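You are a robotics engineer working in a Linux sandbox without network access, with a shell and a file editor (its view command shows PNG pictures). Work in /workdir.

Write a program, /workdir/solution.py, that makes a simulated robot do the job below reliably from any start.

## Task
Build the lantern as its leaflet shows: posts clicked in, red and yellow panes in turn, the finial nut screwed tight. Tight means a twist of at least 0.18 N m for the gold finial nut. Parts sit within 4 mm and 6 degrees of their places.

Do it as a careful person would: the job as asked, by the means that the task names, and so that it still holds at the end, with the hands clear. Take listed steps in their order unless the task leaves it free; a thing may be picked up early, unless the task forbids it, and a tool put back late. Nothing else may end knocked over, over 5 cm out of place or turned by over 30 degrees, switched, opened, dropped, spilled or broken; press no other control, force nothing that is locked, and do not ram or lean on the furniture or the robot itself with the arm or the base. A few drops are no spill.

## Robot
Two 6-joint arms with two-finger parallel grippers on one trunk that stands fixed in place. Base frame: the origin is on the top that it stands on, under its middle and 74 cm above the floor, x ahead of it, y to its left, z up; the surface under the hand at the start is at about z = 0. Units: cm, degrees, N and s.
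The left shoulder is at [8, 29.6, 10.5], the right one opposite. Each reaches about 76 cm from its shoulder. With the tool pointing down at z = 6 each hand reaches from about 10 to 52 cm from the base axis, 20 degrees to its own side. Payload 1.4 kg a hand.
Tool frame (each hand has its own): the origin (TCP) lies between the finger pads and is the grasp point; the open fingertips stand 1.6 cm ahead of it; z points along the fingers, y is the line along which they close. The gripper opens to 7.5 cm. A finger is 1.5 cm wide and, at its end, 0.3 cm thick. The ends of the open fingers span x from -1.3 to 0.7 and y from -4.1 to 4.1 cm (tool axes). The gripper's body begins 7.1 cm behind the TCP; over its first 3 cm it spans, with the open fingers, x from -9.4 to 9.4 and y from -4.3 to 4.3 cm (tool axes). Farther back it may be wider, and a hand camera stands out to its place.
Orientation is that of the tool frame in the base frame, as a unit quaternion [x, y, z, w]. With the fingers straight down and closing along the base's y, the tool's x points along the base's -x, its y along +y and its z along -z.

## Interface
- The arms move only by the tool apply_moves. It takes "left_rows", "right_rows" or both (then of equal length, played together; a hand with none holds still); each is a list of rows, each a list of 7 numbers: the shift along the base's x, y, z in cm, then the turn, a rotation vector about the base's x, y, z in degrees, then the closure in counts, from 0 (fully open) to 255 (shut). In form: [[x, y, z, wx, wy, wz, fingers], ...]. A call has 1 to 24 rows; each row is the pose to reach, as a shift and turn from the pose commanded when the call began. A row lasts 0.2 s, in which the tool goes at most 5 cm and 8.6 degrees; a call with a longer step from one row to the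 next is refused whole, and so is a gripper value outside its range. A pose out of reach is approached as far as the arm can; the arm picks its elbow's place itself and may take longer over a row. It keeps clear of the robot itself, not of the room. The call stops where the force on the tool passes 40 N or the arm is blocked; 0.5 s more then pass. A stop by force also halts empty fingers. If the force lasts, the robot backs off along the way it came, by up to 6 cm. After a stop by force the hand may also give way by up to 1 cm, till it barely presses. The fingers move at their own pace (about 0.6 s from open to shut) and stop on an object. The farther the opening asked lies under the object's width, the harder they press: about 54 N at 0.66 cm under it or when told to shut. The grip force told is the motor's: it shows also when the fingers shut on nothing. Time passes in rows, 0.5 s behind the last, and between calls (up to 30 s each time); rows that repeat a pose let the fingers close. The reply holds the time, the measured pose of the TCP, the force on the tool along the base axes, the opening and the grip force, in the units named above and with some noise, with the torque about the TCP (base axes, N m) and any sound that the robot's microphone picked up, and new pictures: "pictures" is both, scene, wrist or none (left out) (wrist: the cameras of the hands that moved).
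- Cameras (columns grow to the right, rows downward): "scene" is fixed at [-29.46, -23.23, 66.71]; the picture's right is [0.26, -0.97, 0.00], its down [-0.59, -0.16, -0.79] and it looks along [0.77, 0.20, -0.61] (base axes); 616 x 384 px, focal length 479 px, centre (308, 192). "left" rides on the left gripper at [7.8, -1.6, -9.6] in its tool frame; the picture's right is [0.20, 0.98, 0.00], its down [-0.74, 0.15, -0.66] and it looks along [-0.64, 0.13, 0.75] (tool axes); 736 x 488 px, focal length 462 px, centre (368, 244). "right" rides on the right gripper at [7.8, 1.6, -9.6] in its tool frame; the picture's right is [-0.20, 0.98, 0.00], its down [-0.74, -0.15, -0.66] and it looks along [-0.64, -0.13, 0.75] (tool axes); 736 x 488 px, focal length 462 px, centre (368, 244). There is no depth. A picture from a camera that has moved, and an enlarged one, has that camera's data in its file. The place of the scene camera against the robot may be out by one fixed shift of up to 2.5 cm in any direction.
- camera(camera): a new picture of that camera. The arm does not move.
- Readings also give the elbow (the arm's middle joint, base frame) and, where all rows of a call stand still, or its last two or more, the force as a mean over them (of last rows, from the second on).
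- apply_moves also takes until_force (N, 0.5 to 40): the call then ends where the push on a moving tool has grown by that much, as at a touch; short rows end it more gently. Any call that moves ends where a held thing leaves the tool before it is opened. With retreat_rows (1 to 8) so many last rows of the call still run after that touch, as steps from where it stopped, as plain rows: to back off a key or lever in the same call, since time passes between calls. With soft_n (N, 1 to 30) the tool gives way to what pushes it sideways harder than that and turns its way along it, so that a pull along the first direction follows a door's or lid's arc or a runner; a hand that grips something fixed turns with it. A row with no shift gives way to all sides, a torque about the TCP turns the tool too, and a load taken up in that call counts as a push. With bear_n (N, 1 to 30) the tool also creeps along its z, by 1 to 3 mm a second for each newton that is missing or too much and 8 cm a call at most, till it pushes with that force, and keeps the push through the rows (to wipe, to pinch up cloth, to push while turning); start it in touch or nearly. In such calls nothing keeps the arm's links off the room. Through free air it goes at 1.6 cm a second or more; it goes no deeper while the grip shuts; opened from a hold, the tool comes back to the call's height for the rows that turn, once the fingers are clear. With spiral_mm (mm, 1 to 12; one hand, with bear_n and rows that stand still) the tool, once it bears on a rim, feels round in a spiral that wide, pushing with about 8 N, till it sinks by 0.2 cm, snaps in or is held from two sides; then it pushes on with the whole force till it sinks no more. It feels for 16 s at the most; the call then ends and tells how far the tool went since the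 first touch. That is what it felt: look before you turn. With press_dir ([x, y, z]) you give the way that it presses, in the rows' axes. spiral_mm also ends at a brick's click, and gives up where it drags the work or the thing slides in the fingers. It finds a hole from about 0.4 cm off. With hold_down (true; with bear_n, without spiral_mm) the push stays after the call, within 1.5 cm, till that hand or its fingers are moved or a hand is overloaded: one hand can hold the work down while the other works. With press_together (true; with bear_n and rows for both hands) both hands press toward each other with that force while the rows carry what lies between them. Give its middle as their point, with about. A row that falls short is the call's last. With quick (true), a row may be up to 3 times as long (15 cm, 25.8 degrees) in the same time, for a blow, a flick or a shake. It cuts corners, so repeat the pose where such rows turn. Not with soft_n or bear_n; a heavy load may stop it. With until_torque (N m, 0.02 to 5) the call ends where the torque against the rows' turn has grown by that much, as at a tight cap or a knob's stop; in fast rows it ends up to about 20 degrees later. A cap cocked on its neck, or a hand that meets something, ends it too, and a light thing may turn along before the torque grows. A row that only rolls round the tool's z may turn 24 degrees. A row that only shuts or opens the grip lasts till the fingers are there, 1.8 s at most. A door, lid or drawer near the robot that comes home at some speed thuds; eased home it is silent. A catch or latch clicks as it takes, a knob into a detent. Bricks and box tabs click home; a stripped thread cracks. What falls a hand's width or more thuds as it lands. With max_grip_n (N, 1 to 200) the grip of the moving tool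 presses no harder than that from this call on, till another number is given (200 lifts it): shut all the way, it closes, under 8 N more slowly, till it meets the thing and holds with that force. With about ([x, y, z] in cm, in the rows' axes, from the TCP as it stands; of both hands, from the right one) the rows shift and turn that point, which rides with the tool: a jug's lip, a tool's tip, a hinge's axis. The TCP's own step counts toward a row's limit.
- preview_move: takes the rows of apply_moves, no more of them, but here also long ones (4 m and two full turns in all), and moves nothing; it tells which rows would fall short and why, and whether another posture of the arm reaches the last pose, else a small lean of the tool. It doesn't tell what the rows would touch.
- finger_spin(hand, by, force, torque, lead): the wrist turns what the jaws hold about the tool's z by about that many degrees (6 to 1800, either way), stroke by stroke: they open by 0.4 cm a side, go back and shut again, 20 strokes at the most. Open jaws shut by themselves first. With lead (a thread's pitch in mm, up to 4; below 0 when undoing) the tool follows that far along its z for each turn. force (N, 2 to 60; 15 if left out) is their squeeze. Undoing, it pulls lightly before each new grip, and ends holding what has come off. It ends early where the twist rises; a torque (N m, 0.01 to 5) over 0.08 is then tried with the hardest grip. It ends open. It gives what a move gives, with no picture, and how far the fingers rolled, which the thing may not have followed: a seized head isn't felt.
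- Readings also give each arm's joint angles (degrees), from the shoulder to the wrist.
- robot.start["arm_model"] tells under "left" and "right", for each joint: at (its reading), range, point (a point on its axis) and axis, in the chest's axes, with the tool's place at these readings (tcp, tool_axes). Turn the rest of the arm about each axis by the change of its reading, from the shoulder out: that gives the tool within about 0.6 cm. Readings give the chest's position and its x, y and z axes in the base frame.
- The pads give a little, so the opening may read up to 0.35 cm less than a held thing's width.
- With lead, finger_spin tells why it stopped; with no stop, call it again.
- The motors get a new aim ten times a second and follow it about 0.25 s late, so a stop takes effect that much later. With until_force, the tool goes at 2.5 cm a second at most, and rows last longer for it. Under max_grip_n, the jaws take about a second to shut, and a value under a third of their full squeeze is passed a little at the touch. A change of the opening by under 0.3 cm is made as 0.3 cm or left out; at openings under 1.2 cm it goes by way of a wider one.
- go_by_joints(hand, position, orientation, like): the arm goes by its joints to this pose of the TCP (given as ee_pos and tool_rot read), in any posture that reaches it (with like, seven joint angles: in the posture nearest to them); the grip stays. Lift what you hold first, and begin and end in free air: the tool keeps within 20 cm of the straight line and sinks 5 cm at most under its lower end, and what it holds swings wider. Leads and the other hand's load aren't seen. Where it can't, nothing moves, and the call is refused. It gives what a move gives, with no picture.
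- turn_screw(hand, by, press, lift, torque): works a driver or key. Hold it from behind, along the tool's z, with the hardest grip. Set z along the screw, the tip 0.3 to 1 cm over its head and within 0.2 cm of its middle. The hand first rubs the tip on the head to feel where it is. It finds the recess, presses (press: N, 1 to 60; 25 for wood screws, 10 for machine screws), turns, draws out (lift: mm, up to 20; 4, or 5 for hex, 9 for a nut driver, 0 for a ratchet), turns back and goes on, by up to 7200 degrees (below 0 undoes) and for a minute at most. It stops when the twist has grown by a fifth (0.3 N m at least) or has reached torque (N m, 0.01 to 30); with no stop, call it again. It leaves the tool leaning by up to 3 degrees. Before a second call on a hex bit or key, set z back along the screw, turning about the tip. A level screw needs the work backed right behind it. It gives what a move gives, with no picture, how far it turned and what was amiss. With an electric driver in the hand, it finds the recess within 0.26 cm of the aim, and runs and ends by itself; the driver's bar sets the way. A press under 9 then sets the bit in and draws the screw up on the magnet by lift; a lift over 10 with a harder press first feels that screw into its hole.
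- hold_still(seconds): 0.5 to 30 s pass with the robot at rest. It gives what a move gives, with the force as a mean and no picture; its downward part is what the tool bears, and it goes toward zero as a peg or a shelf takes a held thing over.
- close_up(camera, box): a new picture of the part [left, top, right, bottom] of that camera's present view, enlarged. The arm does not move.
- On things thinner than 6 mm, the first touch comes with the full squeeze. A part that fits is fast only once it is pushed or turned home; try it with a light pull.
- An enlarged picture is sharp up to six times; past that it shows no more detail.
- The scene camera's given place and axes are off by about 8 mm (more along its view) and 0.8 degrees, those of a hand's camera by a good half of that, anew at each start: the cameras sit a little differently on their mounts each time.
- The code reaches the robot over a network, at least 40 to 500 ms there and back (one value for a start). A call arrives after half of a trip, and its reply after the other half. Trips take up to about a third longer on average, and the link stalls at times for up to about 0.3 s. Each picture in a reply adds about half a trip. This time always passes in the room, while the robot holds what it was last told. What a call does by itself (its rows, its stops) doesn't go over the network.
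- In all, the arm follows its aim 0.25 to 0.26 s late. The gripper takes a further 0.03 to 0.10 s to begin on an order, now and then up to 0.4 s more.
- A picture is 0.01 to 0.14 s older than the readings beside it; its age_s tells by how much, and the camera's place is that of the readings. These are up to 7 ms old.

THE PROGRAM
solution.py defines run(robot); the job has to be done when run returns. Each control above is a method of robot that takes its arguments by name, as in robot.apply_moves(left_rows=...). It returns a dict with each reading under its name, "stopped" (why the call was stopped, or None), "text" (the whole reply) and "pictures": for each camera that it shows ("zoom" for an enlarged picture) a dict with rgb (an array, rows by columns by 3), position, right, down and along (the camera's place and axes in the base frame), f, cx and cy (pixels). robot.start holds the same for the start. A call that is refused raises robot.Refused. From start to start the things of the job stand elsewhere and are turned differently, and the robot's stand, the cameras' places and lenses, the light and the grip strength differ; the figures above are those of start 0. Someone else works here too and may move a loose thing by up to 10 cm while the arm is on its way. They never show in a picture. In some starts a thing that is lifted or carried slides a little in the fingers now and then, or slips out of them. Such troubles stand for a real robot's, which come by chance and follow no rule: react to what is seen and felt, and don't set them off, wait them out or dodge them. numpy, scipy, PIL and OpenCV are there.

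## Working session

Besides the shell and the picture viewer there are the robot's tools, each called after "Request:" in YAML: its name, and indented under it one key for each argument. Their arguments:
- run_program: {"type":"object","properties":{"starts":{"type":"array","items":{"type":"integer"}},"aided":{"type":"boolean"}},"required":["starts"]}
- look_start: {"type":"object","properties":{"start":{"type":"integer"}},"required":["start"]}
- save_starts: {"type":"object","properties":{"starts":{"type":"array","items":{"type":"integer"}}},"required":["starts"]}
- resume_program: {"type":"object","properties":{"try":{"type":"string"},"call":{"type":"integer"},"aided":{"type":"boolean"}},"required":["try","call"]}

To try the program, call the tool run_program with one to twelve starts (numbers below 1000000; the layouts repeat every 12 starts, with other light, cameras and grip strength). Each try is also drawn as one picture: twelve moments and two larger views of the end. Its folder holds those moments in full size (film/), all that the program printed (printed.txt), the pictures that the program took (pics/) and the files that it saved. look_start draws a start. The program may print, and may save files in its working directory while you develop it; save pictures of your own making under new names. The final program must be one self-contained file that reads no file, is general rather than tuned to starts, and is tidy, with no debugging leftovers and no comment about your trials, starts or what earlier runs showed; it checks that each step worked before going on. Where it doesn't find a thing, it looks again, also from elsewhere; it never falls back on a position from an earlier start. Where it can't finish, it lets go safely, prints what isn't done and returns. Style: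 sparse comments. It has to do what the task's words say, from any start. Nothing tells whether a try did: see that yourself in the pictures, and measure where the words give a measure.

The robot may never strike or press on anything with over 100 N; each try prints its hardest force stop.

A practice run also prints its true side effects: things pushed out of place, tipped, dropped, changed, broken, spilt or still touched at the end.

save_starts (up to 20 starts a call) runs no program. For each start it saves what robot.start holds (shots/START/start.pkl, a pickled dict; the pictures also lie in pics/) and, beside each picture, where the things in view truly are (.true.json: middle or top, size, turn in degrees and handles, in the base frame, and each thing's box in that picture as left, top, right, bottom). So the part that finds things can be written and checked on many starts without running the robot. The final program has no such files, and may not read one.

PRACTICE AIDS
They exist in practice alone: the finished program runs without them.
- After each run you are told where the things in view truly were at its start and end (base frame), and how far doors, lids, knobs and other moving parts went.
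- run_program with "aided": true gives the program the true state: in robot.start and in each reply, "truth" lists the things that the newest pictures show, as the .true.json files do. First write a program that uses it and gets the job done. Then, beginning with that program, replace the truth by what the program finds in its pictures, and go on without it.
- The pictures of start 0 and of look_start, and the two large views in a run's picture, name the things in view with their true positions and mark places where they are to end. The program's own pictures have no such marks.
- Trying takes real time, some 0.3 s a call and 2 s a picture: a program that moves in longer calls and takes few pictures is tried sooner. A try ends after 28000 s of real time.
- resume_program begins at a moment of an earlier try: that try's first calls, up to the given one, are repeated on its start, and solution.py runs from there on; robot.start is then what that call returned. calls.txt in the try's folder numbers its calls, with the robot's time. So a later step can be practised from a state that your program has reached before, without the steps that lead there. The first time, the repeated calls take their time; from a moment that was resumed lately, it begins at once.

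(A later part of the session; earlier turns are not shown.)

```bash
cd /workdir; cat src/a_kin.py src/b_shapes.py
```

```text
from collections import Counter, namedtuple

import numpy as np
import cv2
from scipy.optimize import least_squares
from scipy.sparse.csgraph import dijkstra
from scipy.spatial import ConvexHull
from scipy.spatial.transform import Rotation

HANDS = ("left", "right")
UP = np.array([0., 0., 1.])
DOWN = np.diag([-1., 1., -1.])
rad, deg, norm = np.radians, np.degrees, np.linalg.norm


class Trouble(Exception):
    """A step did not work."""


# ---------------------------------------------------------------- geometry

def turn(axis, a):
    a = np.asarray(a, float)
    R = np.zeros(a.shape + (3, 3))
    i, j = (axis + 1) % 3, (axis + 2) % 3
    R[..., axis, axis] = 1
    R[..., i, i] = R[..., j, j] = np.cos(a)
    R[..., j, i] = np.sin(a)
    R[..., i, j] = -np.sin(a)
    return R


def rx(d):
    return turn(0, rad(d))


def ry(d):
    return turn(1, rad(d))


def rz(d):
    return turn(2, rad(d))


def pose(p=(0, 0, 0), R=np.eye(3)):
    p = np.asarray(p, float)
    T = np.zeros(np.broadcast_shapes(p.shape[:-1], R.shape[:-2]) + (4, 4))
    T[..., :3, :3], T[..., :3, 3], T[..., 3, 3] = R, p, 1
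    return T


def inv(T):
    Rt = np.swapaxes(T[..., :3, :3], -1, -2)
    return pose(-(Rt @ T[..., :3, 3:])[..., 0], Rt)


def apply(T, P):
    return np.asarray(P, float) @ np.swapaxes(T[..., :3, :3], -1, -2) + (T[..., None, :3, 3] if T.ndim > 2 else T[:3, 3])


def expm(w):
    return Rotation.from_rotvec(w).as_matrix()


def logm(R):
    return Rotation.from_matrix(R).as_rotvec()


def unit(v):
    v = np.asarray(v, float)
    return v / np.maximum(norm(v, axis=-1, keepdims=True), 1e-9)


def shifted(T, d):
    return pose(T[..., :3, 3] + np.asarray(d, float), T[..., :3, :3])


def orbit(T, centre, degrees):
    """The pose turned about an upright axis."""
    return pose(centre, rz(degrees)) @ shifted(T, -centre)


def angle(a, b):
    return deg(np.arctan2(norm(np.cross(a, b)), np.dot(a, b)))


def heading(v):
    return deg(np.arctan2(v[..., 1], v[..., 0]))


def apart(A, B):
    return norm(A[:3, 3] - B[:3, 3]), deg(norm(logm(A[:3, :3].T @ B[:3, :3])))


def line(A, B, n):
    s = np.arange(1, n + 1)[:, None] / n
    return pose(A[:3, 3] + s * (B[:3, 3] - A[:3, 3]), expm(s * logm(B[:3, :3] @ A[:3, :3].T)) @ A[:3, :3])


def pointing(head, lean):
    """Tool axes with level jaws, the fingers leaning from straight down toward the heading."""
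    return rz(head) @ ry(-np.asarray(lean, float)) @ DOWN


# -------------------------------------------------------------- kinematics

SHOULDER, UPPER, FORE, BEND, WRIST = 2.0, 26.41, 25.22, rad(13.74), 7.41
WRIST_IN_TOOL = np.array([-4.406, 0, -16.62])
LEVEL = np.array([[0., 0, 1], [0, 1, 0], [-1, 0, 0]])
LOW = rad([-145, -88, 2, -88, -88, -118])
HIGH = rad([145, 118, 175, 88, 88, 118])


def forward(root, q):
    """Tool pose, and the places of shoulder, elbow, pitch joint and wrist."""
    q = np.moveaxis(q, -1, 0)
    fore = q[1] + q[2] - np.pi / 2
    pitch = fore + q[3]
    one = np.ones_like(pitch)
    r = np.cumsum([SHOULDER * one, UPPER * np.sin(q[1]), FORE * np.cos(fore - BEND), WRIST * np.cos(pitch)], 0)
    z = np.cumsum([0 * one, UPPER * np.cos(q[1]), -FORE * np.sin(fore - BEND), -WRIST * np.sin(pitch)], 0)
    joints = np.stack([r * np.cos(q[0]), r * np.sin(q[0]), z], -1) + root
    R = turn(2, q[0]) @ turn(1, pitch) @ turn(2, q[4]) @ turn(0, q[5]) @ LEVEL
    return pose(joints[3] - R @ WRIST_IN_TOOL, R), joints


def inverse(root, T, zero=0):
    """Joint angles, and the room left to the nearest limit in degrees (below 0: out of reach)."""
    R = T[..., :3, :3]
    W = T[..., :3, 3] + R @ WRIST_IN_TOOL - root
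    yaw = np.arctan2(W[..., 1], W[..., 0])
    M = turn(2, -yaw) @ R @ LEVEL.T
    pitch = np.arctan2(-M[..., 2, 0], M[..., 0, 0])
    pitch = np.where(pitch < -np.pi / 2, pitch + 2 * np.pi, pitch)
    reach = np.hypot(W[..., 0], W[..., 1])
    r, z = reach - SHOULDER - WRIST * np.cos(pitch), W[..., 2] + WRIST * np.sin(pitch)
    d = np.hypot(r, z)
    knee = np.arccos(np.clip((d * d - UPPER ** 2 - FORE ** 2) / (2 * UPPER * FORE), -1, 1))
    lift = np.arctan2(r, z) - np.arctan2(FORE * np.sin(knee), UPPER + FORE * np.cos(knee))
    elbow = knee + BEND
    q = np.stack([yaw, lift, elbow, pitch - lift - elbow + np.pi / 2, np.arcsin(np.clip(M[..., 1, 0], -1, 1)),
                  np.arctan2(-M[..., 1, 2], M[..., 1, 1])], -1) - zero
    room = deg(np.minimum(q - LOW, HIGH - q).min(-1))
    return q, np.minimum(room, np.minimum(5 * (UPPER + FORE - 0.3 - d), 3 * (reach - 6)))


# ------------------------------------------------------------------ shapes

# Brightness, redness and yellowness of each material against the table's (see tone).
TONES = {
    "table": (0, 0, 0), "wood": (-0.4, 0.28, -0.11), "post": (-0.66, 0.37, -0.05), "hole": (-1.05, 0.42, -0.11), "white": (0.17, -0.12, -0.15),
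    "red": (-0.33, 0.9, -0.1), "yellow": (-0.24, 0.14, 0.67), "gold": (-0.27, 0.16, 0.6), "cream": (0.2, -0.09, -0.05),
    "tan": (0.03, -0.04, -0.005), "grey": (0.03, -0.075, -0.09), "hand": (-0.57, -0.08, -0.13), "unknown": (0, 0, 0)}
MATERIAL = {name: i for i, name in enumerate(TONES)}
TONE = np.array(list(TONES.values()))
DECK, CIRCLE, APOTHEM, ROOF_SEAT, NUT_SEAT, ROD_TOP = 2.6, 7.23, 6.26, 9.9, 13.5, 14.3


class Piece:
    """A convex piece of a thing. Marks lie on a surface; quiet pieces only hide others."""

    def __init__(self, points, material, mark=False, quiet=False):
        self.points = P = np.asarray(points, float)
        self.material, self.mark, self.quiet = MATERIAL[material], mark, quiet or material == "unknown"
        hull = ConvexHull(P)
        self.planes = np.unique(np.round(hull.equations, 4), axis=0)
        face = np.repeat(np.arange(len(hull.simplices)), 3)
        other = hull.neighbors.ravel()
        n1, n2 = hull.equations[face, :3], hull.equations[other, :3]
        keep = (face < other) & ((n1 * n2).sum(1) < 0.99995)
        self.ends = hull.simplices[:, [[1, 2], [0, 2], [0, 1]]].reshape(-1, 2)[keep]
        self.n1, self.n2 = n1[keep], n2[keep]
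        self.centre = (P.min(0) + P.max(0)) / 2
        self.radius = norm(P - self.centre, axis=1).max()


def lathe(profile, n=24, at=(0, 0)):
    a = np.arange(n) * 2 * np.pi / n
    return np.array([(at[0] + r * np.cos(t), at[1] + r * np.sin(t), z) for z, r in profile for t in a])


def block(x, y, z0, z1, at=(0, 0)):
    return np.array([(at[0] + i * x / 2, at[1] + j * y / 2, z) for i in (-1, 1) for j in (-1, 1) for z in (z0, z1)])


def rounded(x, y, r, z0, z1):
    corner = lathe([(z0, r), (z1, r)], 8)
    return np.concatenate([corner + (i * (x / 2 - r), j * (y / 2 - r), 0) for i in (-1, 1) for j in (-1, 1)])


SHAPE = {
    "base": [Piece(lathe([(0.1, 9.4), (0.76, 9.4), (0.82, 9.34)], 6), "wood"),
             Piece(lathe([(0.3, 8.95), (DECK - 0.06, 8.95), (DECK, 8.89)], 6), "wood"),
             Piece(lathe([(DECK, 0.38), (ROD_TOP - 0.15, 0.38), (ROD_TOP, 0.26)], 16), "gold")]
    + [Piece(lathe([(DECK - 0.02, 0.56), (DECK - 0.01, 0.56)], 16, (CIRCLE, 0)) @ rz(a).T, "hole", mark=True)
       for a in range(0, 360, 60)]
    + [Piece(block(0.51, 5.28, DECK - 0.02, DECK - 0.01, (APOTHEM, 0)) @ rz(a).T, "hole", mark=True)
       for a in range(30, 360, 60)],
    "roof": [Piece(lathe([(0, 9.41), (1.1, 9.41)], 6), "wood"),
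             Piece(lathe([(1.1, 9.41), (1.4, 3)], 6), "red"),
             Piece(lathe([(1.3, 5.5), (2.7, 1.9)], 6), "red", quiet=True),
             Piece(lathe([(2.1, 1.9), (3.58, 1.9)]), "red", quiet=True),
             Piece(lathe([(3.58, 1.9), (3.6, 1.9)]), "gold"),
             Piece(lathe([(3.6, 0.5), (3.61, 0.5)], 16), "hole", mark=True)],
    "post": [Piece(lathe(profile, 16), "post") for profile in (
        [(0, 0.3), (0.15, 0.44), (1.2, 0.44)], [(1.2, 0.675), (2.4, 0.675), (2.6, 0.565)],
        [(2.6, 0.565), (2.8, 0.675), (3.05, 0.675), (3.3, 0.605)], [(3.3, 0.605), (6.9, 0.605)],
        [(6.9, 0.605), (7.15, 0.675), (7.4, 0.675), (7.6, 0.565)], [(7.6, 0.565), (7.8, 0.675), (8.9, 0.675), (9, 0.575)])],
    "red": [Piece(block(5.06, 0.39, 0, 9.1), "red")],
    "yellow": [Piece(block(5.06, 0.39, 0, 9.1), "yellow")],
    "ring": [Piece(lathe([(0, 2.1), (1.4, 2.1)]), "grey"), Piece(lathe([(1.4, 2), (4.38, 2)]), "tan"),
             Piece(lathe([(4.38, 2), (4.4, 2)]), "cream"), Piece(lathe([(4.4, 0.5), (4.41, 0.5)], 16), "gold", mark=True)],
    "nut": [Piece(lathe([(0, 1.37), (1.44, 1.37)]), "gold"),
            Piece(lathe([(1.44, 0.58), (1.86, 0.97), (2.42, 1.19), (3, 1.07), (3.7, 0.32)]), "gold")],
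    "post rack": [Piece(rounded(12, 19, 0.4, 0.17, 2), "white")],
    "pane rack": [Piece(rounded(16, 19, 0.4, 0.17, 2), "white")],
    "finger": [Piece([(0.75, -0.08, 1.39), (0.75, 0.17, 1.39), (-0.51, -0.09, 1.38), (-0.51, 0.25, 1.38),
                      (0.79, 0.05, -1.31), (0.79, 0.63, -1.31), (-1.7, 0.4, -1.31)], "hand"),
               Piece([(-0.51, -0.09, 1.38), (0.79, 0.05, -1.31), (0.79, 0.63, -1.31), (-4.39, 0.12, -2.87), (-4.8, 1, -2.87),
                      (0.79, 2.2, -5.09), (0.23, 2.52, -6.77), (0.2, 0.4, -6.77), (-6.2, 0.5, -6.77), (-6.2, 1.8, -6.77)], "hand")],
    "palm": [Piece(points, "unknown") for points in (
        block(10.4, 9, -9.4, -6.7, (-4.3, 0)), block(11, 13, -7.4, -6.4, (-4.4, 0)), block(4, 4, -6.7, -4.9, (-7.8, 0)),
        lathe([(-24, 3.6), (-9, 3.2)], 8, (-4.4, 0)), block(7, 1.2, -12.6, -11.3, (2, 0)))],
    "lens": [Piece(block(3.6, 3.6, -3.4, 0), "unknown")]}
```

```bash
cd /workdir; cat src/c_vision.py src/e_find.py
```

```text
# ------------------------------------------------------------------ vision

def spread(cm, degrees):
    """Information matrix of a pose with these standard deviations."""
    return np.diag(1 / np.r_[np.ones(3) * cm, rad(np.ones(3) * degrees)] ** 2)


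class Node:
    """A frame with an estimated pose T in its parent, and perhaps a shape."""

    def __init__(self, kind, T, parent=None):
        self.kind, self.T, self.parent = kind, np.array(T, float), parent
        self.pieces = SHAPE.get(kind, [])

    def world(self):
        return self.T if self.parent is None else self.parent.world() @ self.T

    def chain(self):
        return [self] + (self.parent.chain() if self.parent else [])

    def attach(self, parent):
        T = self.world()
        self.parent, self.T = parent, T if parent is None else inv(parent.world()) @ T

    @property
    def place(self):
        return self.world()[:3, 3]

    @property
    def axis(self):
        return self.world()[:3, 2]


def tone(rgb):
    """Brightness, redness and yellowness on a log scale, where a colour cast is only an offset."""
    v = np.log(np.asarray(rgb, np.float32) + 12)
    return np.stack([0.6 * v.mean(-1), v[..., 0] - v[..., 1], 0.7 * (v[..., 1] - v[..., 2])], -1)


def camera_pose(picture):
    axes = np.array([picture["right"], picture["down"], picture["along"]], float).T
    return pose(picture["position"], Rotation.from_matrix(axes).as_matrix())


class View:
    """A picture and the node of the camera that took it."""

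    def __init__(self, picture, camera):
        self.camera, self.f = camera, picture["f"]
        self.centre = np.array([picture["cx"], picture["cy"]]) - 0.5
        self.rgb = cv2.GaussianBlur(np.asarray(picture["rgb"], np.float32), (0, 0), 0.7)
        self.size = np.array(self.rgb.shape[1::-1])
        self.tone, self.open = tone(self.rgb), np.ones(self.rgb.shape[:2], np.float32)

    def project(self, X):
        C = apply(inv(self.camera.world()), X)
        return self.centre + self.f * C[..., :2] / np.maximum(C[..., 2:], 0.1), C

    def rays(self, uv):
        d = np.concatenate([(uv - self.centre) / self.f, np.ones(np.shape(uv)[:-1] + (1,))], -1)
        return unit(d @ self.camera.world()[:3, :3].T)

    def inside(self, uv, margin=3):
        return ((uv > margin) & (uv < self.size - 1 - margin)).all(-1)

    def shows(self, uv, C):
        return self.inside(uv) & (C[..., 2] > 3) & (sample(self.open, uv) > 0.5)


def sample(image, uv):
    uv = np.asarray(uv, np.float32)
    if not uv.size:
        return np.zeros(uv.shape[:-1] + image.shape[2:], np.float32)
    flat = np.clip(uv.reshape(len(uv), -1, 2), -9, 9999)
    return cv2.remap(image, flat, None, cv2.INTER_LINEAR, borderMode=cv2.BORDER_REPLICATE).reshape(uv.shape[:-1] + image.shape[2:])


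def cast(eye, rays, things):
    """For each ray the distance, material and index of the first thing it meets."""
    far = np.where(rays[:, 2] < -0.01, -eye[2] / np.minimum(rays[:, 2], -0.01) + 1.5, 1e3)
    material, who = np.full(len(rays), MATERIAL["table"]), np.full(len(rays), -1)
    for k, thing in enumerate(things):
        T = thing.world()
        o, d = (eye - T[:3, 3]) @ T[:3, :3], rays @ T[:3, :3]
        for piece in thing.pieces:
            to = piece.centre - o
            along = d @ to
            near = np.flatnonzero((to @ to - along ** 2 < piece.radius ** 2) & (along > -piece.radius))
            if not len(near):
                continue
            slope = d[near] @ piece.planes[:, :3].T
            t = -(piece.planes[:, :3] @ o + piece.planes[:, 3]) / np.where(np.abs(slope) < 1e-9, 1e-9, slope)
            enter, leave = np.where(slope < 0, t, -1e9).max(1), np.where(slope >= 0, t, 1e9).min(1)
            met = (enter < leave) & (enter > 0.5)
            enter = enter - 0.5 * piece.mark
            met &= enter < far[near]
            i = near[met]
            far[i], material[i], who[i] = enter[met], piece.material, k
    return far, material, who


class Outline:
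    """Points along the visible outlines of some things in a view, with the contrast expected at each."""

    def __init__(self, view, targets, things, gap=5.0):
        self.view, self.targets = view, targets
        eye = view.camera.place
        rows = []
        for k, thing in enumerate(targets):
            T = thing.world()
            o = (eye - T[:3, 3]) @ T[:3, :3]
            for piece in thing.pieces:
                if piece.quiet:
                    continue
                A, B = piece.points[piece.ends[:, 0]], piece.points[piece.ends[:, 1]]
                rim = np.flatnonzero(((o - A) * piece.n1).sum(1) * ((o - A) * piece.n2).sum(1) < 0)
                A, B = A[rim], B[rim]
                sight = (A + B) / 2 - o
                out = np.cross(B - A, sight)
                length = norm(out, axis=1) / (sight ** 2).sum(1) * view.f
                out = unit(out) * np.sign((out * (piece.n1 + piece.n2)[rim]).sum(1))[:, None]
                count = np.where(length < 1.5, 0, np.clip(np.round(length / gap), 1, 150)).astype(int)
                e = np.repeat(np.arange(len(rim)), count)
                s = (np.arange(len(e)) - np.repeat(np.cumsum(count) - count, count) + 0.5) / count[e]
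                rows.append(np.c_[A[e] + s[:, None] * (B - A)[e], out[e] @ T[:3, :3].T, np.full(len(e), k),
                                  np.full(len(e), piece.material), np.minimum(length[e] / count[e] / gap, 1)])
        rows = np.concatenate(rows)
        self.local, self.who = rows[:, :3], rows[:, 6].astype(int)
        uv, C = view.project(self.points())
        n = unit((rows[:, 3:6] @ view.camera.world()[:3, :3])[:, :2])
        ok = np.flatnonzero(view.shows(uv, C))
        depth, own = norm(C[ok], axis=1), rows[ok, 7].astype(int)
        step = max(1.5, view.f / 600)
        far, material, _ = cast(eye, view.rays(np.concatenate([uv[ok] + s * step * n[ok] for s in (-0.7, 1, 2.5)])), things)
        far, material = far.reshape(3, -1), material.reshape(3, -1)
        contrast = TONE[own] - TONE[material[1]]
        seen = (material[0] == own) & (far[0] > depth - 6) & (far[1] > depth - 0.6) & (material[2] == material[1])
        seen &= (material[1] != MATERIAL["unknown"]) & (norm(contrast, axis=1) > 0.08)
        ok = ok[seen]
        self.local, self.who, self.normal, self.weight = self.local[ok], self.who[ok], n[ok], rows[ok, 8]
        self.contrast = contrast[seen]
        self.uv, self.depth = uv[ok], C[ok, 2]

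    def points(self):
        T = np.array([t.world() for t in self.targets])[self.who]
        return np.einsum("nij,nj->ni", T[:, :3, :3], self.local) + T[:, :3, 3]

    def strength(self, step):
        """How well a step in tone, from outside to inside, matches the expected one: 0 to 1."""
        size = norm(self.contrast, axis=1)[:, None]
        along = np.einsum("nkc,nc->nk", step, self.contrast) / size
        return np.clip(along / (0.45 * size), 0, 1) * np.clip(along / (norm(step, axis=2) + 1e-6), 0, 1) ** 2, along

    def search(self, reach, keep=3):
        """Offsets along the normal of the best few edges near each point, and their strengths."""
        s = np.arange(-reach - 5, reach + 6)
        tangent = self.normal[:, ::-1] * (1, -1)
        at = self.uv[:, None] + s[:, None] * self.normal[:, None]
        rgb = sum(sample(self.view.rgb, at + t * tangent[:, None]) for t in (-1.2, 0, 1.2)) / 3
        shade = tone(rgb)
        value, along = self.strength(shade[:, :-4] - shade[:, 4:])
        peak = np.zeros_like(value)
        peak[:, 1:-1] = (along[:, 1:-1] >= along[:, :-2]) & (along[:, 1:-1] > along[:, 2:])
        value = (value + 0.02 * np.clip(along, 0, 2)) * peak * self.view.inside(at[:, 2:-2], 1)
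        value[:, :3] = value[:, -3:] = 0
        best = np.argsort(-value, 1)[:, :keep]
        value = np.take_along_axis(value, best, 1)
        row = np.arange(len(best))[:, None, None]
        window = rgb[row, np.clip(best[..., None] + 2 + np.arange(-3, 4), 0, len(s) - 1)]
        jump = window[:, :, :2].mean(2) - window[:, :, -2:].mean(2)
        rise = np.einsum("nkwc,nkc->nkw", window[:, :, :-1] - window[:, :, 1:], jump)
        rise = np.clip(rise - 0.3 * rise.max(2, keepdims=True), 0, None) + 1e-6
        return s[best + 2] + rise @ (np.arange(6) - 2.5) / rise.sum(2), np.where(value > 0.15, value, 0)

    def best_shift(self, reach, pick=None):
        """The shift of the picture, up to reach pixels, that fits the outline best."""
        k = max(1, int(reach / 14))
        small = cv2.GaussianBlur(self.view.tone, (0, 0), 0.9 * k)
        s = np.arange(-reach, reach + 1, 1.5 * k)
        shifts = np.stack(np.meshgrid(s, s), -1).reshape(-1, 2)
        at, n = self.uv[:, None] + shifts, 1.8 * k * self.normal[:, None]
        value = self.strength(sample(small, at - n) - sample(small, at + n))[0]
        score = self.weight @ np.where(self.view.inside(at), value, 0.25) / self.weight.sum()
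        i = np.argmax(score - 0.06 * (shifts ** 2).sum(1) / reach ** 2)
        return shifts[i], score[i]


def twist_of(T):
    return np.r_[T[:3, 3], logm(T[:3, :3])]


class Fit:
    """Moves the free nodes till the outlines of the targets lie on the edges in the pictures.

    looks: (view, targets) pairs. free: for each node its expected pose and the information on it.
    """

    def __init__(self, looks, free, things):
        self.looks, self.free, self.things = looks, free, things
        self.nodes = list(free)

    def outlines(self, gap):
        found = [Outline(view, targets, self.things, gap) for view, targets in self.looks if targets]
        return [o for o in found if len(o.uv)]

    def slopes(self, o, normal):
        """Pixel positions, and how their offsets along the normal change with each free node."""
        X = o.points()
        uv, C = o.view.project(X)
        g = np.c_[normal, -(normal * C[:, :2]).sum(1) / C[:, 2]] * (o.view.f / C[:, 2:]) @ o.view.camera.world()[:3, :3].T
        J = np.zeros((len(X), len(self.nodes), 6))
        cameras = o.view.camera.chain()
        for i, node in enumerate(self.nodes):
            sign = np.array([node in t.chain() for t in o.targets], float)[o.who] - (node in cameras)
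            if sign.any():
                T = node.world()
                J[:, i] = sign[:, None] * np.c_[g @ T[:3, :3], np.cross(X - T[:3, 3], g) @ T[:3, :3]]
        return uv, J.reshape(len(X), -1)

    def step(self, terms):
        n = 6 * len(self.nodes)
        H, b = np.zeros((n, n)), np.zeros(n)
        for i, node in enumerate(self.nodes):
            T0, info = self.free[node]
            s = slice(6 * i, 6 * i + 6)
            D = inv(T0) @ node.T
            A = np.eye(6)
            A[:3, :3] = D[:3, :3]
            A[3:, 3:] = expm(logm(D[:3, :3]) / 2)
            H[s, s], b[s] = A.T @ info @ A, -A.T @ info @ twist_of(D)
        for J, miss, w in terms:
            H += J.T @ (J * w[:, None])
            b += J.T @ (w * miss)
        self.cov = np.linalg.inv(H)
        for node, d in zip(self.nodes, (self.cov @ b).reshape(-1, 6)):
            node.T = node.T @ pose(d[:3], expm(d[3:]))

    def share(self, o):
        """Weights such that a long outline does not count as endless evidence."""
        total = np.bincount(o.who, o.weight, len(o.targets))
        most = np.array([120 if t.kind == "base" else 40 for t in o.targets])
        return o.weight * np.minimum(1, most / np.maximum(total, 1))[o.who]

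    def rough(self, cm):
        """Slides each view's outlines as a whole onto the picture."""
        jobs = [(o, o.uv + o.best_shift(np.clip(cm * o.view.f / np.median(o.depth), 8, 200))[0])
                for o in self.outlines(10.0)]
        for _ in range(3):
            terms = []
            for o, goal in jobs:
                for axis in np.eye(2):
                    uv, J = self.slopes(o, np.tile(axis, (len(goal), 1)))
                    terms.append((J, (goal - uv) @ axis, self.share(o) / (o.view.f / 15) ** 2))
            self.step(terms)
        return self

    def refine(self, cms=(0.8, 0.5, 0.25, 0.15)):
        for cm in cms:
            jobs = []
            for o in self.outlines(7.0 if cm > 0.3 else 5.0):
                scale = o.view.f / o.depth
                reach = int(np.clip(cm * np.median(scale), 4, 60))
                offset, value = o.search(reach)
                jobs.append((o, offset + (o.uv * o.normal).sum(1)[:, None], value, reach, np.hypot(0.5, 0.02 * scale)))
            for shrink in (0.6, 0.4, 0.3, 0.2):
                terms = []
                for o, goal, value, reach, noise in jobs:
                    uv, J = self.slopes(o, o.normal)
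                    miss = goal - (uv * o.normal).sum(1)[:, None]
                    width = np.maximum(shrink * reach, 1.5 * noise)[:, None]
                    like = value / (1 + (miss / width) ** 2) ** 2
                    k = np.argmax(like, 1)[:, None]
                    miss, like = np.take_along_axis(miss, k, 1)[:, 0], np.take_along_axis(like, k, 1)[:, 0]
                    terms.append((J, miss, self.share(o) * like * (1.5 / width[:, 0]) ** 2))
                self.step(terms)
        self.found = {}
        for o, goal, value, reach, noise in jobs:
            miss = goal - (o.view.project(o.points())[0] * o.normal).sum(1)[:, None]
            hit = ((np.abs(miss) < 2.5 * noise[:, None]) & (value > 0.25)).any(1)
            weight = o.weight * np.minimum(norm(o.contrast, axis=1) / 0.3, 1)
            for k, thing in enumerate(o.targets):
                self.found[o.view, thing] = np.array([weight[(o.who == k) & hit].sum(), weight[o.who == k].sum()])
        self.jobs = jobs
        return self

    def support(self, things=None, view=None):
        """The share of the outline that lies on edges, and the outline's length in points."""
        hit, total = sum((n for (v, t), n in self.found.items()
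                          if (things is None or t in things) and view in (None, v)), np.zeros(2))
        return hit / max(total, 1e-6), total

    def doubt(self, node):
        i = 6 * self.nodes.index(node)
        return self.cov[i:i + 6, i:i + 6]


# --------------------------------------------------------------- searching

TABLE_TONE = np.array([3.03, 0.16, 0.2])
CELL = 0.5
GROUND = np.stack(np.meshgrid(np.arange(-8, 74, CELL), np.arange(-58, 46, CELL), [0.], indexing="ij"), -1)[:, :, 0]
LYING_NUT = pose((-1.75, 0, 1.35), ry(101))


def ramp(v, a, b):
    return np.clip((v - a) / (b - a), 0, 1)


class Shot(View):
    """A picture kept for searching, with the arms masked out and its pixels sorted by colour."""

    def __init__(self, picture, arm):
        self.arm, self.q = arm, arm.q
        super().__init__(picture, Node(None, arm.camera.world()))
        for other in arm.room.arms:
            P, r = other.balls(other.q[None])
            uv, C = self.project(P[0])
            for at, depth, radius in zip(uv, C[:, 2], r + (0.25 if other is arm else 1.5)):
                if depth > radius + 1 and np.abs(at).max() < 5000:
                    cv2.circle(self.open, tuple(at.astype(int).tolist()), int(self.f * radius / depth), 0, -1)
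        table, some = TABLE_TONE, self.tone[::4, ::4][self.open[::4, ::4] > 0]
        for wide in (2, 1.5, 1):
            near = (np.abs(some - table) < wide * np.array([0.15, 0.05, 0.05])).all(1)
            table = np.median(some[near], 0) if near.sum() > 400 else table
        b, r, y = np.moveaxis(self.tone - table.astype(np.float32), -1, 0)
        gold = ramp(y, 0.17, 0.33) * ramp(r - y, 0.5, 0.25)
        self.colour = {"gold": gold, "red": ramp(r, 0.42, 0.62) * (1 - gold),
                       "wood": ramp(r, 0.06, 0.15) * ramp(r, 0.75, 0.55) * ramp(b, -0.12, -0.25) * ramp(y, 0.25, 0.1),
                       "white": ramp(b - 1.5 * y - r, 0.14, 0.3) * ramp(b, -0.2, -0.05)}
        self.colour["pane"] = gold + self.colour["red"]

    def colours(self, name, X):
        """How much the points have this colour, and whether they are in the picture."""
        uv, C = self.project(X)
        shown = self.shows(uv, C)
        return sample(self.colour[name], uv) * shown, shown


def spots(xs, ys, zs):
    return np.array([(x, y, z) for x in xs for y in ys for z in np.atleast_1d(zs)], float)


def border(x, y, z):
    return np.r_[spots(np.linspace(-x, x, 5), (-y, y), z), spots((-x, x), np.linspace(-y, y, 5), z)]


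def hexagon(r, z):
    corners = lathe([(z, r)], 6)
    return np.concatenate([corners + s * (np.roll(corners, 1, 0) - corners) for s in (0, 1 / 3, 2 / 3)])


def roof_stencil(z):
    return [("red", np.r_[lathe([(z + 1.5, 7.8)], 6) @ rz(6).T, lathe([(z + 1.5, 7.8)], 6) @ rz(-6).T,
                          lathe([(z + 1.5, 6.5), (z + 1.5, 4)], 6) @ rz(30).T], True),
            ("gold", lathe([(z + 3.6, 1.2)], 6), True), ("red", hexagon(10.6, z + 1.5), False)]


def lying_pane(colour):
    return Pattern([(colour, spots((-3.8, -1.5, 1.5, 3.8), (-1.9, 1.9), 0.4), True), (colour, border(5.5, 3.5, 0.4), False)],
                   range(0, 180, 8), [pose(R=rz(a)) @ pose((-4.55, 0, 0.2), ry(90) @ rz(90)) for a in (0, 180)])


# A stencil lists points that have, or have not, a colour. It is tried at each heading; a match stands for one of the poses.
Pattern = namedtuple("Pattern", "stencil headings poses")
AS_IS, TWOFOLD, SIXFOLD = (list(pose(R=rz(np.arange(n) * 360 / n))) for n in (1, 2, 6))
PATTERNS = {
    "base": Pattern([("wood", np.r_[hexagon(8, DECK), hexagon(4.5, DECK)], True), ("wood", hexagon(11.3, 1.3), False)],
                    range(0, 60, 6), SIXFOLD),
    "roofed": Pattern(roof_stencil(ROOF_SEAT), range(0, 60, 6), SIXFOLD),
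    "roof": Pattern(roof_stencil(0), range(0, 60, 6), AS_IS),
    "post rack": Pattern([("white", border(5.2, 8.7, 2), True), ("white", border(7.3, 10.8, 2), False),
                          ("wood", spots((-3.5, 3.5), (-7, 0, 7), (4, 7)), True)], range(0, 180, 5), TWOFOLD),
    "pane rack": Pattern([("white", border(7.3, 8.8, 2), True), ("white", border(9.3, 10.8, 2), False),
                          ("pane", spots((-6, -2.6, 2.6, 6), (-7.5, 0, 7.5), (4, 8)), True)], range(0, 180, 5), TWOFOLD),
    "ring": Pattern([("white", lathe([(4.4, 1.25)], 8), True), ("white", lathe([(4.4, 3.2), (0, 3.6)], 12), False)], [0], AS_IS),
    "nut": Pattern([("gold", lathe([(1.5, 0.6)], 6), True), ("pane", lathe([(1.5, 3), (1.5, 4)], 12), False),
                    ("white", lathe([(0, 3)], 12), False)], [0], AS_IS + [pose(R=rz(a)) @ LYING_NUT for a in range(0, 360, 30)]),
    "post": Pattern([("wood", spots(np.linspace(-3.8, 3.8, 7), [0], 0.7), True), ("wood", border(5.6, 1.8, 0.7), False)],
                    range(0, 180, 6), [T @ pose((-4.5, 0, 0.675), ry(90)) for T in TWOFOLD]),
    "red": lying_pane("red"), "yellow": lying_pane("gold")}


def scan(shots, pattern, allowed, n=5):
    """The best few matches of a stencil on the table: score, and pose."""
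    layers, best, yaw = {}, np.zeros(GROUND.shape[:2]), np.zeros(GROUND.shape[:2])
    for colour, z in {(colour, z) for colour, P, _ in pattern.stencil for z in P[:, 2]}:
        value, shown = np.sum([shot.colours(colour, GROUND + (0, 0, z)) for shot in shots], 0)
        layers[colour, z] = np.pad(cv2.GaussianBlur((value / (shown + 0.2)).astype(np.float32), (0, 0), 0.7), 40)
    w, h = best.shape
    for a in pattern.headings:
        score = np.ones_like(best)
        for colour, P, wanted in pattern.stencil:
            cells = np.round(P @ rz(a).T / CELL).astype(int) + 40
            mean = sum(layers[colour, z][i:i + w, j:j + h] for (i, j, _), z in zip(cells, P[:, 2])) / len(P)
            score *= 0.03 + mean if wanted else (1 - mean) ** 2
        yaw[score > best] = a
        best = np.maximum(best, score)
    best, found = best * allowed, []
    while len(found) < n and best.max() > max([0.25 * s for s, _ in found], default=0):
        at = np.unravel_index(np.argmax(best), best.shape)
        found.append((best[at], pose(GROUND[at], rz(yaw[at]))))
        best[norm(GROUND - GROUND[at], axis=2) < 3] = 0
    return found


def resting(node, cm, degrees):
    """The expected pose of a thing that can shift and turn on the table."""
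    A = np.kron(np.eye(2), node.T[:3, :3])
    return node.T.copy(), A.T @ spread([cm, cm, 0.03], [0.1, 0.1, degrees]) @ A
```

```bash
cd /workdir; cat src/d_arm.py
```

```text
# ------------------------------------------------------------ keeping clear

# Upright bodies of each thing: half sizes in x and y, bottom, top, corner radius.
BULK = {
    "base": [(9.2, 9.2, 0, DECK, 9.2), (0.4, 0.4, 0, 14.3, 0.4)],
    "roof": [(9.2, 9.2, 0, 1.5, 9.2), (5.5, 5.5, 0, 2.1, 5.5), (3, 3, 0, 2.9, 3), (1.8, 1.8, 0, 3.7, 1.8)],
    "post": [(0.68, 0.68, 0, 9, 0.68)], "red": [(2.55, 0.2, 0, 9.1, 0)], "yellow": [(2.55, 0.2, 0, 9.1, 0)],
    "ring": [(2.07, 2.07, 0, 4.4, 2.07)], "nut": [(1.4, 1.4, 0, 3.7, 1.4)],
    "post rack": [(6, 9.5, 0, 2, 0)], "pane rack": [(8, 9.5, 0, 2, 0)],
    "trunk": [(5.3, 5.3, 0, 11, 5.3), (3, 3, 0, 150, 3)], "shoulder": [(5, 5, 0, 15, 5), (5.5, 10, 0, 1, 0)]}
PANE_BALLS = [(x, 0, z, 0.35) for x in np.linspace(-2.25, 2.25, 6) for z in np.linspace(0.35, 8.7, 8)]
CARGO = {kind: np.array(balls, float) for kind, balls in {
    "post": [(0, 0, z, 0.7) for z in np.linspace(0.7, 8.3, 9)], "red": PANE_BALLS, "yellow": PANE_BALLS,
    "ring": [(*p, 1) for p in lathe([(1, 1.2), (3.4, 1.2)], 6)], "nut": [(0, 0, 1, 1.5), (0, 0, 2.5, 1.2)],
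    "roof": [(*p, 0.8) for p in np.r_[lathe([(0.7, 8.4)], 30), lathe([(0.7, 5.5), (0.7, 2.5)], 12)]]}.items()}
FINGER_BALLS = np.array([
    (x, t / 2, z, max(t / 2, 0.25)) for z, back, front, t, n in [
        (1.35, -0.6, 0.3, 0.35, 3), (0.8, -1.1, 0.45, 0.45, 3), (0.2, -1.7, 0.45, 0.55, 4), (-0.5, -2.4, 0.35, 0.7, 4),
        (-1.3, -3.1, 0.2, 0.9, 4), (-2.2, -4, 0, 1.2, 4), (-3.2, -5, -0.2, 1.5, 4), (-4.3, -6.3, -0.4, 1.9, 4),
        (-5.6, -8.8, -0.6, 2.2, 5)] for x in np.linspace(back, front, n)])
HAND_BALLS = np.array([(x, y, -7.9, 1.7) for x in (-8, -5.6, -3.2, -0.8) for y in (-5, -2.6, 0, 2.6, 5)]
                      + [(-4.4, 0, z, 3.5) for z in (-11, -14, -17, -20)] + [(x, 0, -12, 1.5) for x in (1, 3.5, 6)])
LEVER = np.array([45, 42, 35, 22, 18, 12])


def gap_to(thing, P):
    """Distance of points from a thing's bodies."""
    X = np.abs(apply(inv(thing.world()), P.reshape(-1, 3)) + (0, 0, 100)) - (0, 0, 100)
    best = np.full(len(X), 99.)
    for hx, hy, z0, z1, r in BULK[thing.kind]:
        a, b = X[:, 0] - hx + r, X[:, 1] - hy + r
        side = np.hypot(np.maximum(a, 0), np.maximum(b, 0)) + np.minimum(np.maximum(a, b), 0) - r
        end = np.maximum(z0 - X[:, 2], X[:, 2] - z1)
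        best = np.minimum(best, np.hypot(np.maximum(side, 0), np.maximum(end, 0)) + np.minimum(np.maximum(side, end), 0))
    return best.reshape(P.shape[:-1])


def extent(things):
    """Corners of boxes round the things."""
    return np.concatenate([apply(t.world(), block(2 * hx, 2 * hy, z0, z1)) for t in things for hx, hy, z0, z1, _ in BULK[t.kind]])


def fence_round(points):
    return ConvexHull(np.asarray(points)[:, :2]).equations


class Room:
    """What is known to stand about, and the fences within which nothing else does."""

    def __init__(self, robot):
        self.arms = [Arm(robot, name, self) for name in HANDS]
        self.left, self.right = self.arms
        self.things, self.lost, self.seats = [], [], []
        self.fixed = [Node("trunk", np.eye(4))] + [Node("shoulder", pose(arm.root * (1, 1, 0))) for arm in self.arms]
        self.home = []
        for arm in self.arms:
            P, r = arm.balls(arm.q[None])
            self.home.append(np.concatenate([P[0] + r[:, None] * d for d in lathe([(0, 1)], 8)]))
        self.home = np.concatenate(self.home)
        self.kit, self.floor = np.zeros((0, 3)), 14.3
        self.widen([])

    def widen(self, things):
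        """Takes the ground under these things into the fences."""
        for thing in things:
            hx, hy, _, _, r = BULK[thing.kind][0]
            rim = lathe([(0, r + 2.5)], 12) if r else rounded(2 * hx + 5, 2 * hy + 5, 2.5, 0, 1)
            self.kit = np.r_[self.kit, apply(thing.world(), rim)]
        low = self.home[self.home[:, 2] < 20]
        self.low_fence = fence_round(np.r_[self.kit, low[low[:, 0] > 25], block(20, 52, 0, 1, (2, 0))])
        self.high_fence = fence_round(np.r_[self.kit, self.home, block(30, 78, 0, 1), block(1, 50, 0, 1, (58, 0))])

    def of(self, *kinds):
        return [t for t in self.things if t.kind in kinds]

    def family(self, thing):
        return [t for t in self.things if thing in t.chain()]

    def lose(self, part):
        """Notes that a part is not where it was thought to be."""
        part.attach(None)
        self.things.remove(part)
        self.lost.append(part)
        self.unseat(part)

    def unseat(self, part):
        for seat in self.seats:
            if seat.part is part:
                seat.part = None

    def other(self, arm):
        return self.right if arm is self.left else self.left

    def in_sight(self):
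        return self.things + [n for arm in self.arms for n in (arm.hand, arm.camera, *arm.fingers)]


# -------------------------------------------------------------------- arms

class Arm:
    """One arm. Its readings differ from the truth: `hand` is the best estimate of the true tool pose."""

    def __init__(self, robot, name, room):
        self.robot, self.name, self.room = robot, name, room
        self.root = np.add(robot.start["arm_model"][name]["point"][0], robot.start["chest position"])
        self.root[2] = robot.start["chest position"][2]
        self.hand = Node("palm", np.eye(4))
        self.fingers = [Node("finger", np.eye(4), self.hand) for _ in range(2)]
        self.zero, self.tool, self.shift, self.skew = np.zeros(6), np.eye(4), np.zeros(3), np.eye(3)
        self.held, self.span, self.closure = None, 0, 0
        self.lens = np.array([robot.start["pictures"][name][k] for k in ("cx", "cy", "f")])
        self.read(robot.start)
        self.command, self.ahead = self.reading.copy(), deg(self.q[0])
        self.mount = inv(self.reading) @ camera_pose(robot.start["pictures"][name])
        self.camera = Node("lens", self.mount, self.hand)
        self.random, self.clicked = np.random.default_rng(1), False

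    def read(self, reply):
        get = lambda key: np.array(reply[f"{self.name}_{key}"], float)
        self.reading = pose(get("ee_pos"), Rotation.from_quat(get("tool_rot")).as_matrix())
        self.width, self.force, self.torque = float(get("width")), get("contact_force"), get("ft_torque")
        self.put(inverse(self.root, self.reading)[0])
        for finger, s in zip(self.fingers, (1, -1)):
            finger.T = pose((0, s * self.width / 2, 0), np.diag([1., s, 1]))

    def put(self, q):
        self.q, self.hand.T = q, self.true(q)[0]

    def true(self, q):
        T, joints = forward(self.root, q + self.zero)
        T = T @ self.tool
        return pose(T[..., :3, 3] + self.shift, self.skew @ T[..., :3, :3]), joints

    def trust(self):
        """Keeps what a fit found about the hand's pose."""
        T = self.true(self.q)[0]
        self.shift = self.shift + self.hand.place - T[:3, 3]
        self.skew = expm(logm(self.hand.T[:3, :3] @ T[:3, :3].T @ self.skew))

    def solve(self, T):
        return inverse(self.root, pose(T[..., :3, 3] - self.shift, self.skew.T @ T[..., :3, :3]) @ inv(self.tool), self.zero)

    def to_read(self, T):
        """What the readings will show when the tool is truly at T."""
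        return forward(self.root, self.solve(T)[0])[0]

    def balls(self, q, width=None, cargo=True):
        """Balls that fill the arm and what it carries; the arm's own big ones come first."""
        T, joints = self.true(q)
        width = self.width if width is None else width
        F = FINGER_BALLS + (0, width / 2, 0, 0)
        local = [[(*self.mount[:3, 3] - 1.2 * self.mount[:3, 2], 2.6)], HAND_BALLS, F, F * (1, -1, 1, 1)]
        if cargo and self.held:
            local.append(np.c_[apply(self.held.T, CARGO[self.held.kind][:, :3]), CARGO[self.held.kind][:, 3]])
        local = np.concatenate(local)
        shoulder, elbow, pitch, wrist = joints
        limbs = [a + s * (b - a) for a, b, ss in ((shoulder, elbow, (0.5, 0.75, 1)), (elbow, pitch, (0.2, 0.4, 0.6, 0.8, 1)),
                                                  (pitch, wrist, (0.5, 1))) for s in ss]
        limbs.append(wrist + 6.5 * unit(np.cross(wrist - pitch, np.cross(UP, shoulder - self.root))))
        P = np.concatenate([np.stack(limbs, -2), apply(T, local[:, :3])], -2)
        return P, np.r_[np.full(len(limbs), 4.), local[:, 3]]

    def clearance(self, q, width=None, cargo=True, skip=(), alone=False):
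        """For each posture the room around the arm in cm, less a share that grows away from the fingertips."""
        P, r = self.balls(q, width, cargo)
        room, big = self.room, r > 1.45
        grown = r + 0.8 * big
        gap = P[..., 2] - room.floor
        for thing in room.things + room.fixed:
            if thing not in skip and self.hand not in thing.chain():
                E = extent([thing])
                near = (np.abs(P - (E.max(0) + E.min(0)) / 2) < np.ptp(E, axis=0) / 2 + grown[:, None] + 4).all(-1)
                gap[near] = np.minimum(gap[near], gap_to(thing, P[near]))
        low, high = (-(P[..., :2] @ f[:, :2].T + f[:, 2]).max(-1) for f in (room.low_fence, room.high_fence))
        fence = np.minimum(high, np.maximum(low + np.maximum(P[..., 2] - 8, 0) / 3, P[..., 2] - 21)) + 2
        fence[:, :3] = 99
        wrist_out = ((P[:, 9] - self.root) * turn(2, q[:, 0])[:, :, 0]).sum(1)
        gap = np.minimum((np.minimum(gap, fence) - grown).min(-1), wrist_out - 6)
        if not alone:
            other = room.other(self)
            Q, s = other.balls(other.q[None])
            mine, theirs = (np.flatnonzero((k > 1.75) | (np.arange(len(k)) % 4 == 0)) for k in (r, s))
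            between = norm(P[:, mine, None] - Q[0, theirs], axis=-1) - r[mine, None] - s[theirs]
            gap = np.minimum(gap, between.min((1, 2)) - 2.5)
        return gap

    def route(self, goal):
        """Postures from here to the goal, clear of everything and high where they can be."""
        ends = np.array([self.q, goal])
        tight = np.minimum(self.clearance(ends) - 0.25, 1.5)

        def free(a, b):
            q = a + np.linspace(0, 1, int(norm((b - a) * LEVER) / 1.3) + 2)[:, None] * (b - a)
            need = np.minimum(1.5, (tight + 0.12 * norm((q[:, None] - ends) * LEVER, axis=2)).min(1))
            return all((self.clearance(q[k::3]) > need[k::3]).all() for k in range(min(3, len(q))))

        if norm((goal - self.q) * LEVER) < 12 and free(*ends):
            return ends
        for scatter in (0.25, 0.45, 0.7):
            s = np.clip(self.random.uniform(-0.3, 1.3, (400, 1)), 0, 1)
            q = self.q + s * (goal - self.q) + self.random.normal(0, scatter, (400, 6)) * self.random.uniform(0.3, 1, (400, 1))
            q = q[((q > LOW + 0.1) & (q < HIGH - 0.1)).all(1) & (np.abs(q[:, 4]) < 1.3) & (q[:, 2] > 0.6)]
            q = np.r_[ends, q[self.clearance(q) > 2]]
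            low = np.clip(16.5 - self.lowest(q), 0, 12) / 3
            cost = (norm((q[:, None] - q) * LEVER, axis=2) + 3) * (1 + np.maximum(low[:, None], low))
            checked = set()
            for _ in range(60):
                before = dijkstra(cost, indices=1, return_predecessors=True)[1]
                if before[0] < 0:
                    break
                path = [0]
                while path[-1] != 1:
                    path.append(before[path[-1]])
                for a, b in zip(path, path[1:]):
                    if (a, b) not in checked and not free(q[a], q[b]):
                        cost[a, b] = cost[b, a] = 0
                        break
                    checked.add((a, b))
                else:
                    return q[path]
        raise Trouble(f"no clear way for the {self.name} arm")

    def play(self, poses, **options):
        """Runs the commanded poses as rows; tells whether all of them ran."""
        for i in range(0, len(poses), 24):
            part = poses[i:i + 24]
            rows = [[*(T[:3, 3] - self.command[:3, 3]).tolist(), *deg(logm(T[:3, :3] @ self.command[:3, :3].T)).tolist(),
                     self.closure] for T in part]
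            self.reply = self.robot.apply_moves(**{self.name + "_rows": rows}, **options)
            for arm in self.room.arms:
                arm.read(self.reply)
            self.clicked |= any(word in self.reply["text"] for word in ("snap", "click"))
            cut = bool(self.reply["stopped"]) or "out of reach" in self.reply["text"]
            cm, degrees = apart(self.reading, part[-1])
            lost = cut or cm > 2.5 or degrees > 8 or "now the measured" in self.reply["text"]
            self.command = self.reading.copy() if lost else part[-1].copy()
            if self.held and self.closure == 255 and self.width < self.span / 2:
                part, self.held = self.held, None
                self.room.lose(part)
                raise Trouble(f"the {part.kind} slipped out of the fingers")
            if cut:
                on_cut(self)  #D
                return False
        return True

    def travel(self, T, midway=None, path=None):
        """Through free air to the true pose T. midway is called before the hand comes down among the things."""
        if apart(self.hand.T, T)[0] > 12:
            self.shift, self.skew = np.zeros(3), np.eye(3)
        goal, room = self.solve(T)
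        if room < 0:
            raise Trouble(f"out of the {self.name} arm's reach")
        path, q = self.route(goal) if path is None else path, []
        path[0], path[-1] = inverse(self.root, self.command)[0], goal
        for a, b in zip(path, path[1:]):
            fine = forward(self.root, a + np.linspace(0, 1, 41)[:, None] * (b - a))[0]
            steps = np.array([apart(A, B) for A, B in zip(fine, fine[1:])]).max(0) * 40
            n = int(max(steps / (3.6, 7.5))) + 1
            q += list(a + np.arange(1, n + 1)[:, None] / n * (b - a))
        k = max(np.flatnonzero(self.lowest(np.array(q)) > 11.5), default=-1) + 1
        poses = forward(self.root, np.array(q))[0]
        for leg, then in ((poses[:k], midway), (poses[k:], None)) if midway and 0 < k < len(q) else ((poses, None),):
            if not self.play(leg):
                raise Trouble(f"the {self.name} arm was stopped on its way")
            if then:
                then()

    def travel_to_one(self, poses, midway=None):
        """To the first of these poses that there is a way to; tells whether there was one."""
        for _ in range(4):
            if not len(poses):
                break
            try:
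                path = self.route(self.solve(poses[0])[0])
            except Trouble:
                poses = poses[norm(poses[:, :3, 3] - poses[0, :3, 3], axis=1) > 8]
            else:
                self.travel(poses[0], midway, path)
                return True
        return False

    def parking(self):
        return pose(self.root * (1, 1, 0) + rz(self.ahead) @ (21, 0, 33), pointing(self.ahead, 45))

    def rise(self):
        """Straight up from the start pose, and into parking."""
        self.slide(pose(self.hand.place * (1, 1, 0) + (0, 0, 18.5), pointing(0, 16)))
        self.park()

    def park(self):
        if apart(self.hand.T, self.parking())[0] > 3:
            self.travel(self.parking())
        if not self.held and self.closure < 255:
            self.jaws(0)

    def slide(self, T, step=1.5, **options):
        """Straight to the true pose T."""
        goal = self.to_read(T)
        cm, degrees = apart(self.command, goal)
        return self.play(line(self.command, goal, int(max(cm / step, degrees / 6)) + 1), **options)

    def nudge(self, d, step=1.5, **options):
        """Shifts the commanded pose."""
        return self.play(line(self.command, shifted(self.command, d), int(norm(d) / step) + 1), **options)

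    def swing(self, T, centre, degrees, **options):
        """Round an upright axis, to the true pose T turned by so many degrees."""
        angles = np.linspace(self.turned(T), degrees, int(abs(degrees - self.turned(T)) / 7) + 2)[1:]
        return self.play(self.to_read(orbit(T, centre, angles)), **options)

    def turned(self, T):
        return deg(logm(self.hand.T[:3, :3] @ T[:3, :3].T)[2])

    def lag(self):
        """How much higher the tool stands than it is told to."""
        return self.reading[2, 3] - self.command[2, 3]

    def settle(self, T, within=0.08, tries=3):
        """To the true pose T, making up for the joints' give."""
        for _ in range(tries):
            goal = self.to_read(T)
            miss, twist = goal[:3, 3] - self.reading[:3, 3], logm(goal[:3, :3] @ self.reading[:3, :3].T)
            if norm(miss) < within and deg(norm(twist)) < 1:
                break
            aim = pose(self.command[:3, 3] + miss, expm(twist) @ self.command[:3, :3])
            self.play(line(self.command, aim, int(max(norm(miss), deg(norm(twist)) / 4)) + 1))

    def jaws(self, width, **options):
        self.closure = int(round(255 * np.clip(1 - width / 7.5, 0, 1)))
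        self.play([self.command], **options)

    def look(self, around=None):
        """A picture from the hand's camera, enlarged round some points if they are given."""
        if around is not None:
            C = apply(inv(self.camera.world()), around)
            uv = self.lens[:2] + self.lens[2] * C[:, :2] / np.maximum(C[:, 2:], 1)
            size = 2 * self.lens[:2]
            half = size / 2 * np.clip(((np.ptp(uv, axis=0) + 30) / size).max(), 0.2, 1)
            middle = np.clip((uv.min(0) + uv.max(0)) / 2, half, size - half)
            if half[0] < 0.4 * size[0]:
                box = np.r_[np.ceil(middle - half), np.floor(middle + half)].astype(int).tolist()
                return View(self.robot.close_up(camera=self.name, box=box)["pictures"]["zoom"], self.camera)
        return View(self.robot.camera(camera=self.name)["pictures"][self.name], self.camera)

    def sees(self, T, points, wide=False):
        """For each pose of the hand, which points are in its picture and not behind its shut or wide open fingers."""
        C = apply(inv(T @ self.camera.T), points)
        u, v = np.moveaxis(self.lens[:2] + self.lens[2] * C[..., :2] / np.maximum(C[..., 2:], 1), -1, 0)
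        edge = np.where(np.abs(u - 368) < 85, 410, 140) if wide else np.minimum(150 + np.abs(u - 380), 420)
        return (C[..., 2] > 3) & (u > 30) & (u < 700) & (v > 30) & (v < edge)

    def lowest(self, q):
        P, r = self.balls(q)
        return (P[..., 2] - r).min(1)

    def viewpoints(self, point, distances=(24, 34), pixel=(368, 120), sway=(90, 20), n=3000):
        """Reachable, clear poses from which the point shows near this pixel."""
        rnd = self.random
        R = (pointing(heading(point - self.root) + rnd.uniform(-100, 100, n), rnd.uniform(-30, 60, n))
             @ turn(0, rnd.normal(0, 0.25, n)))
        uv = (np.array(pixel) + rnd.uniform(-1, 1, (n, 2)) * sway - self.lens[:2]) / self.lens[2]
        sight = apply(self.camera.T, unit(np.c_[uv, np.ones(n)]) * rnd.uniform(*distances, (n, 1)))
        T = pose(point - np.einsum("nij,nj->ni", R, sight), R)
        q, room = self.solve(T)
        ok = (room > 6) & (np.abs(q[:, 4]) < 1.2)
        T, q = T[ok], q[ok]
        ok = self.clearance(q) > 2 if len(q) else []
        return T[ok], q[ok]
```

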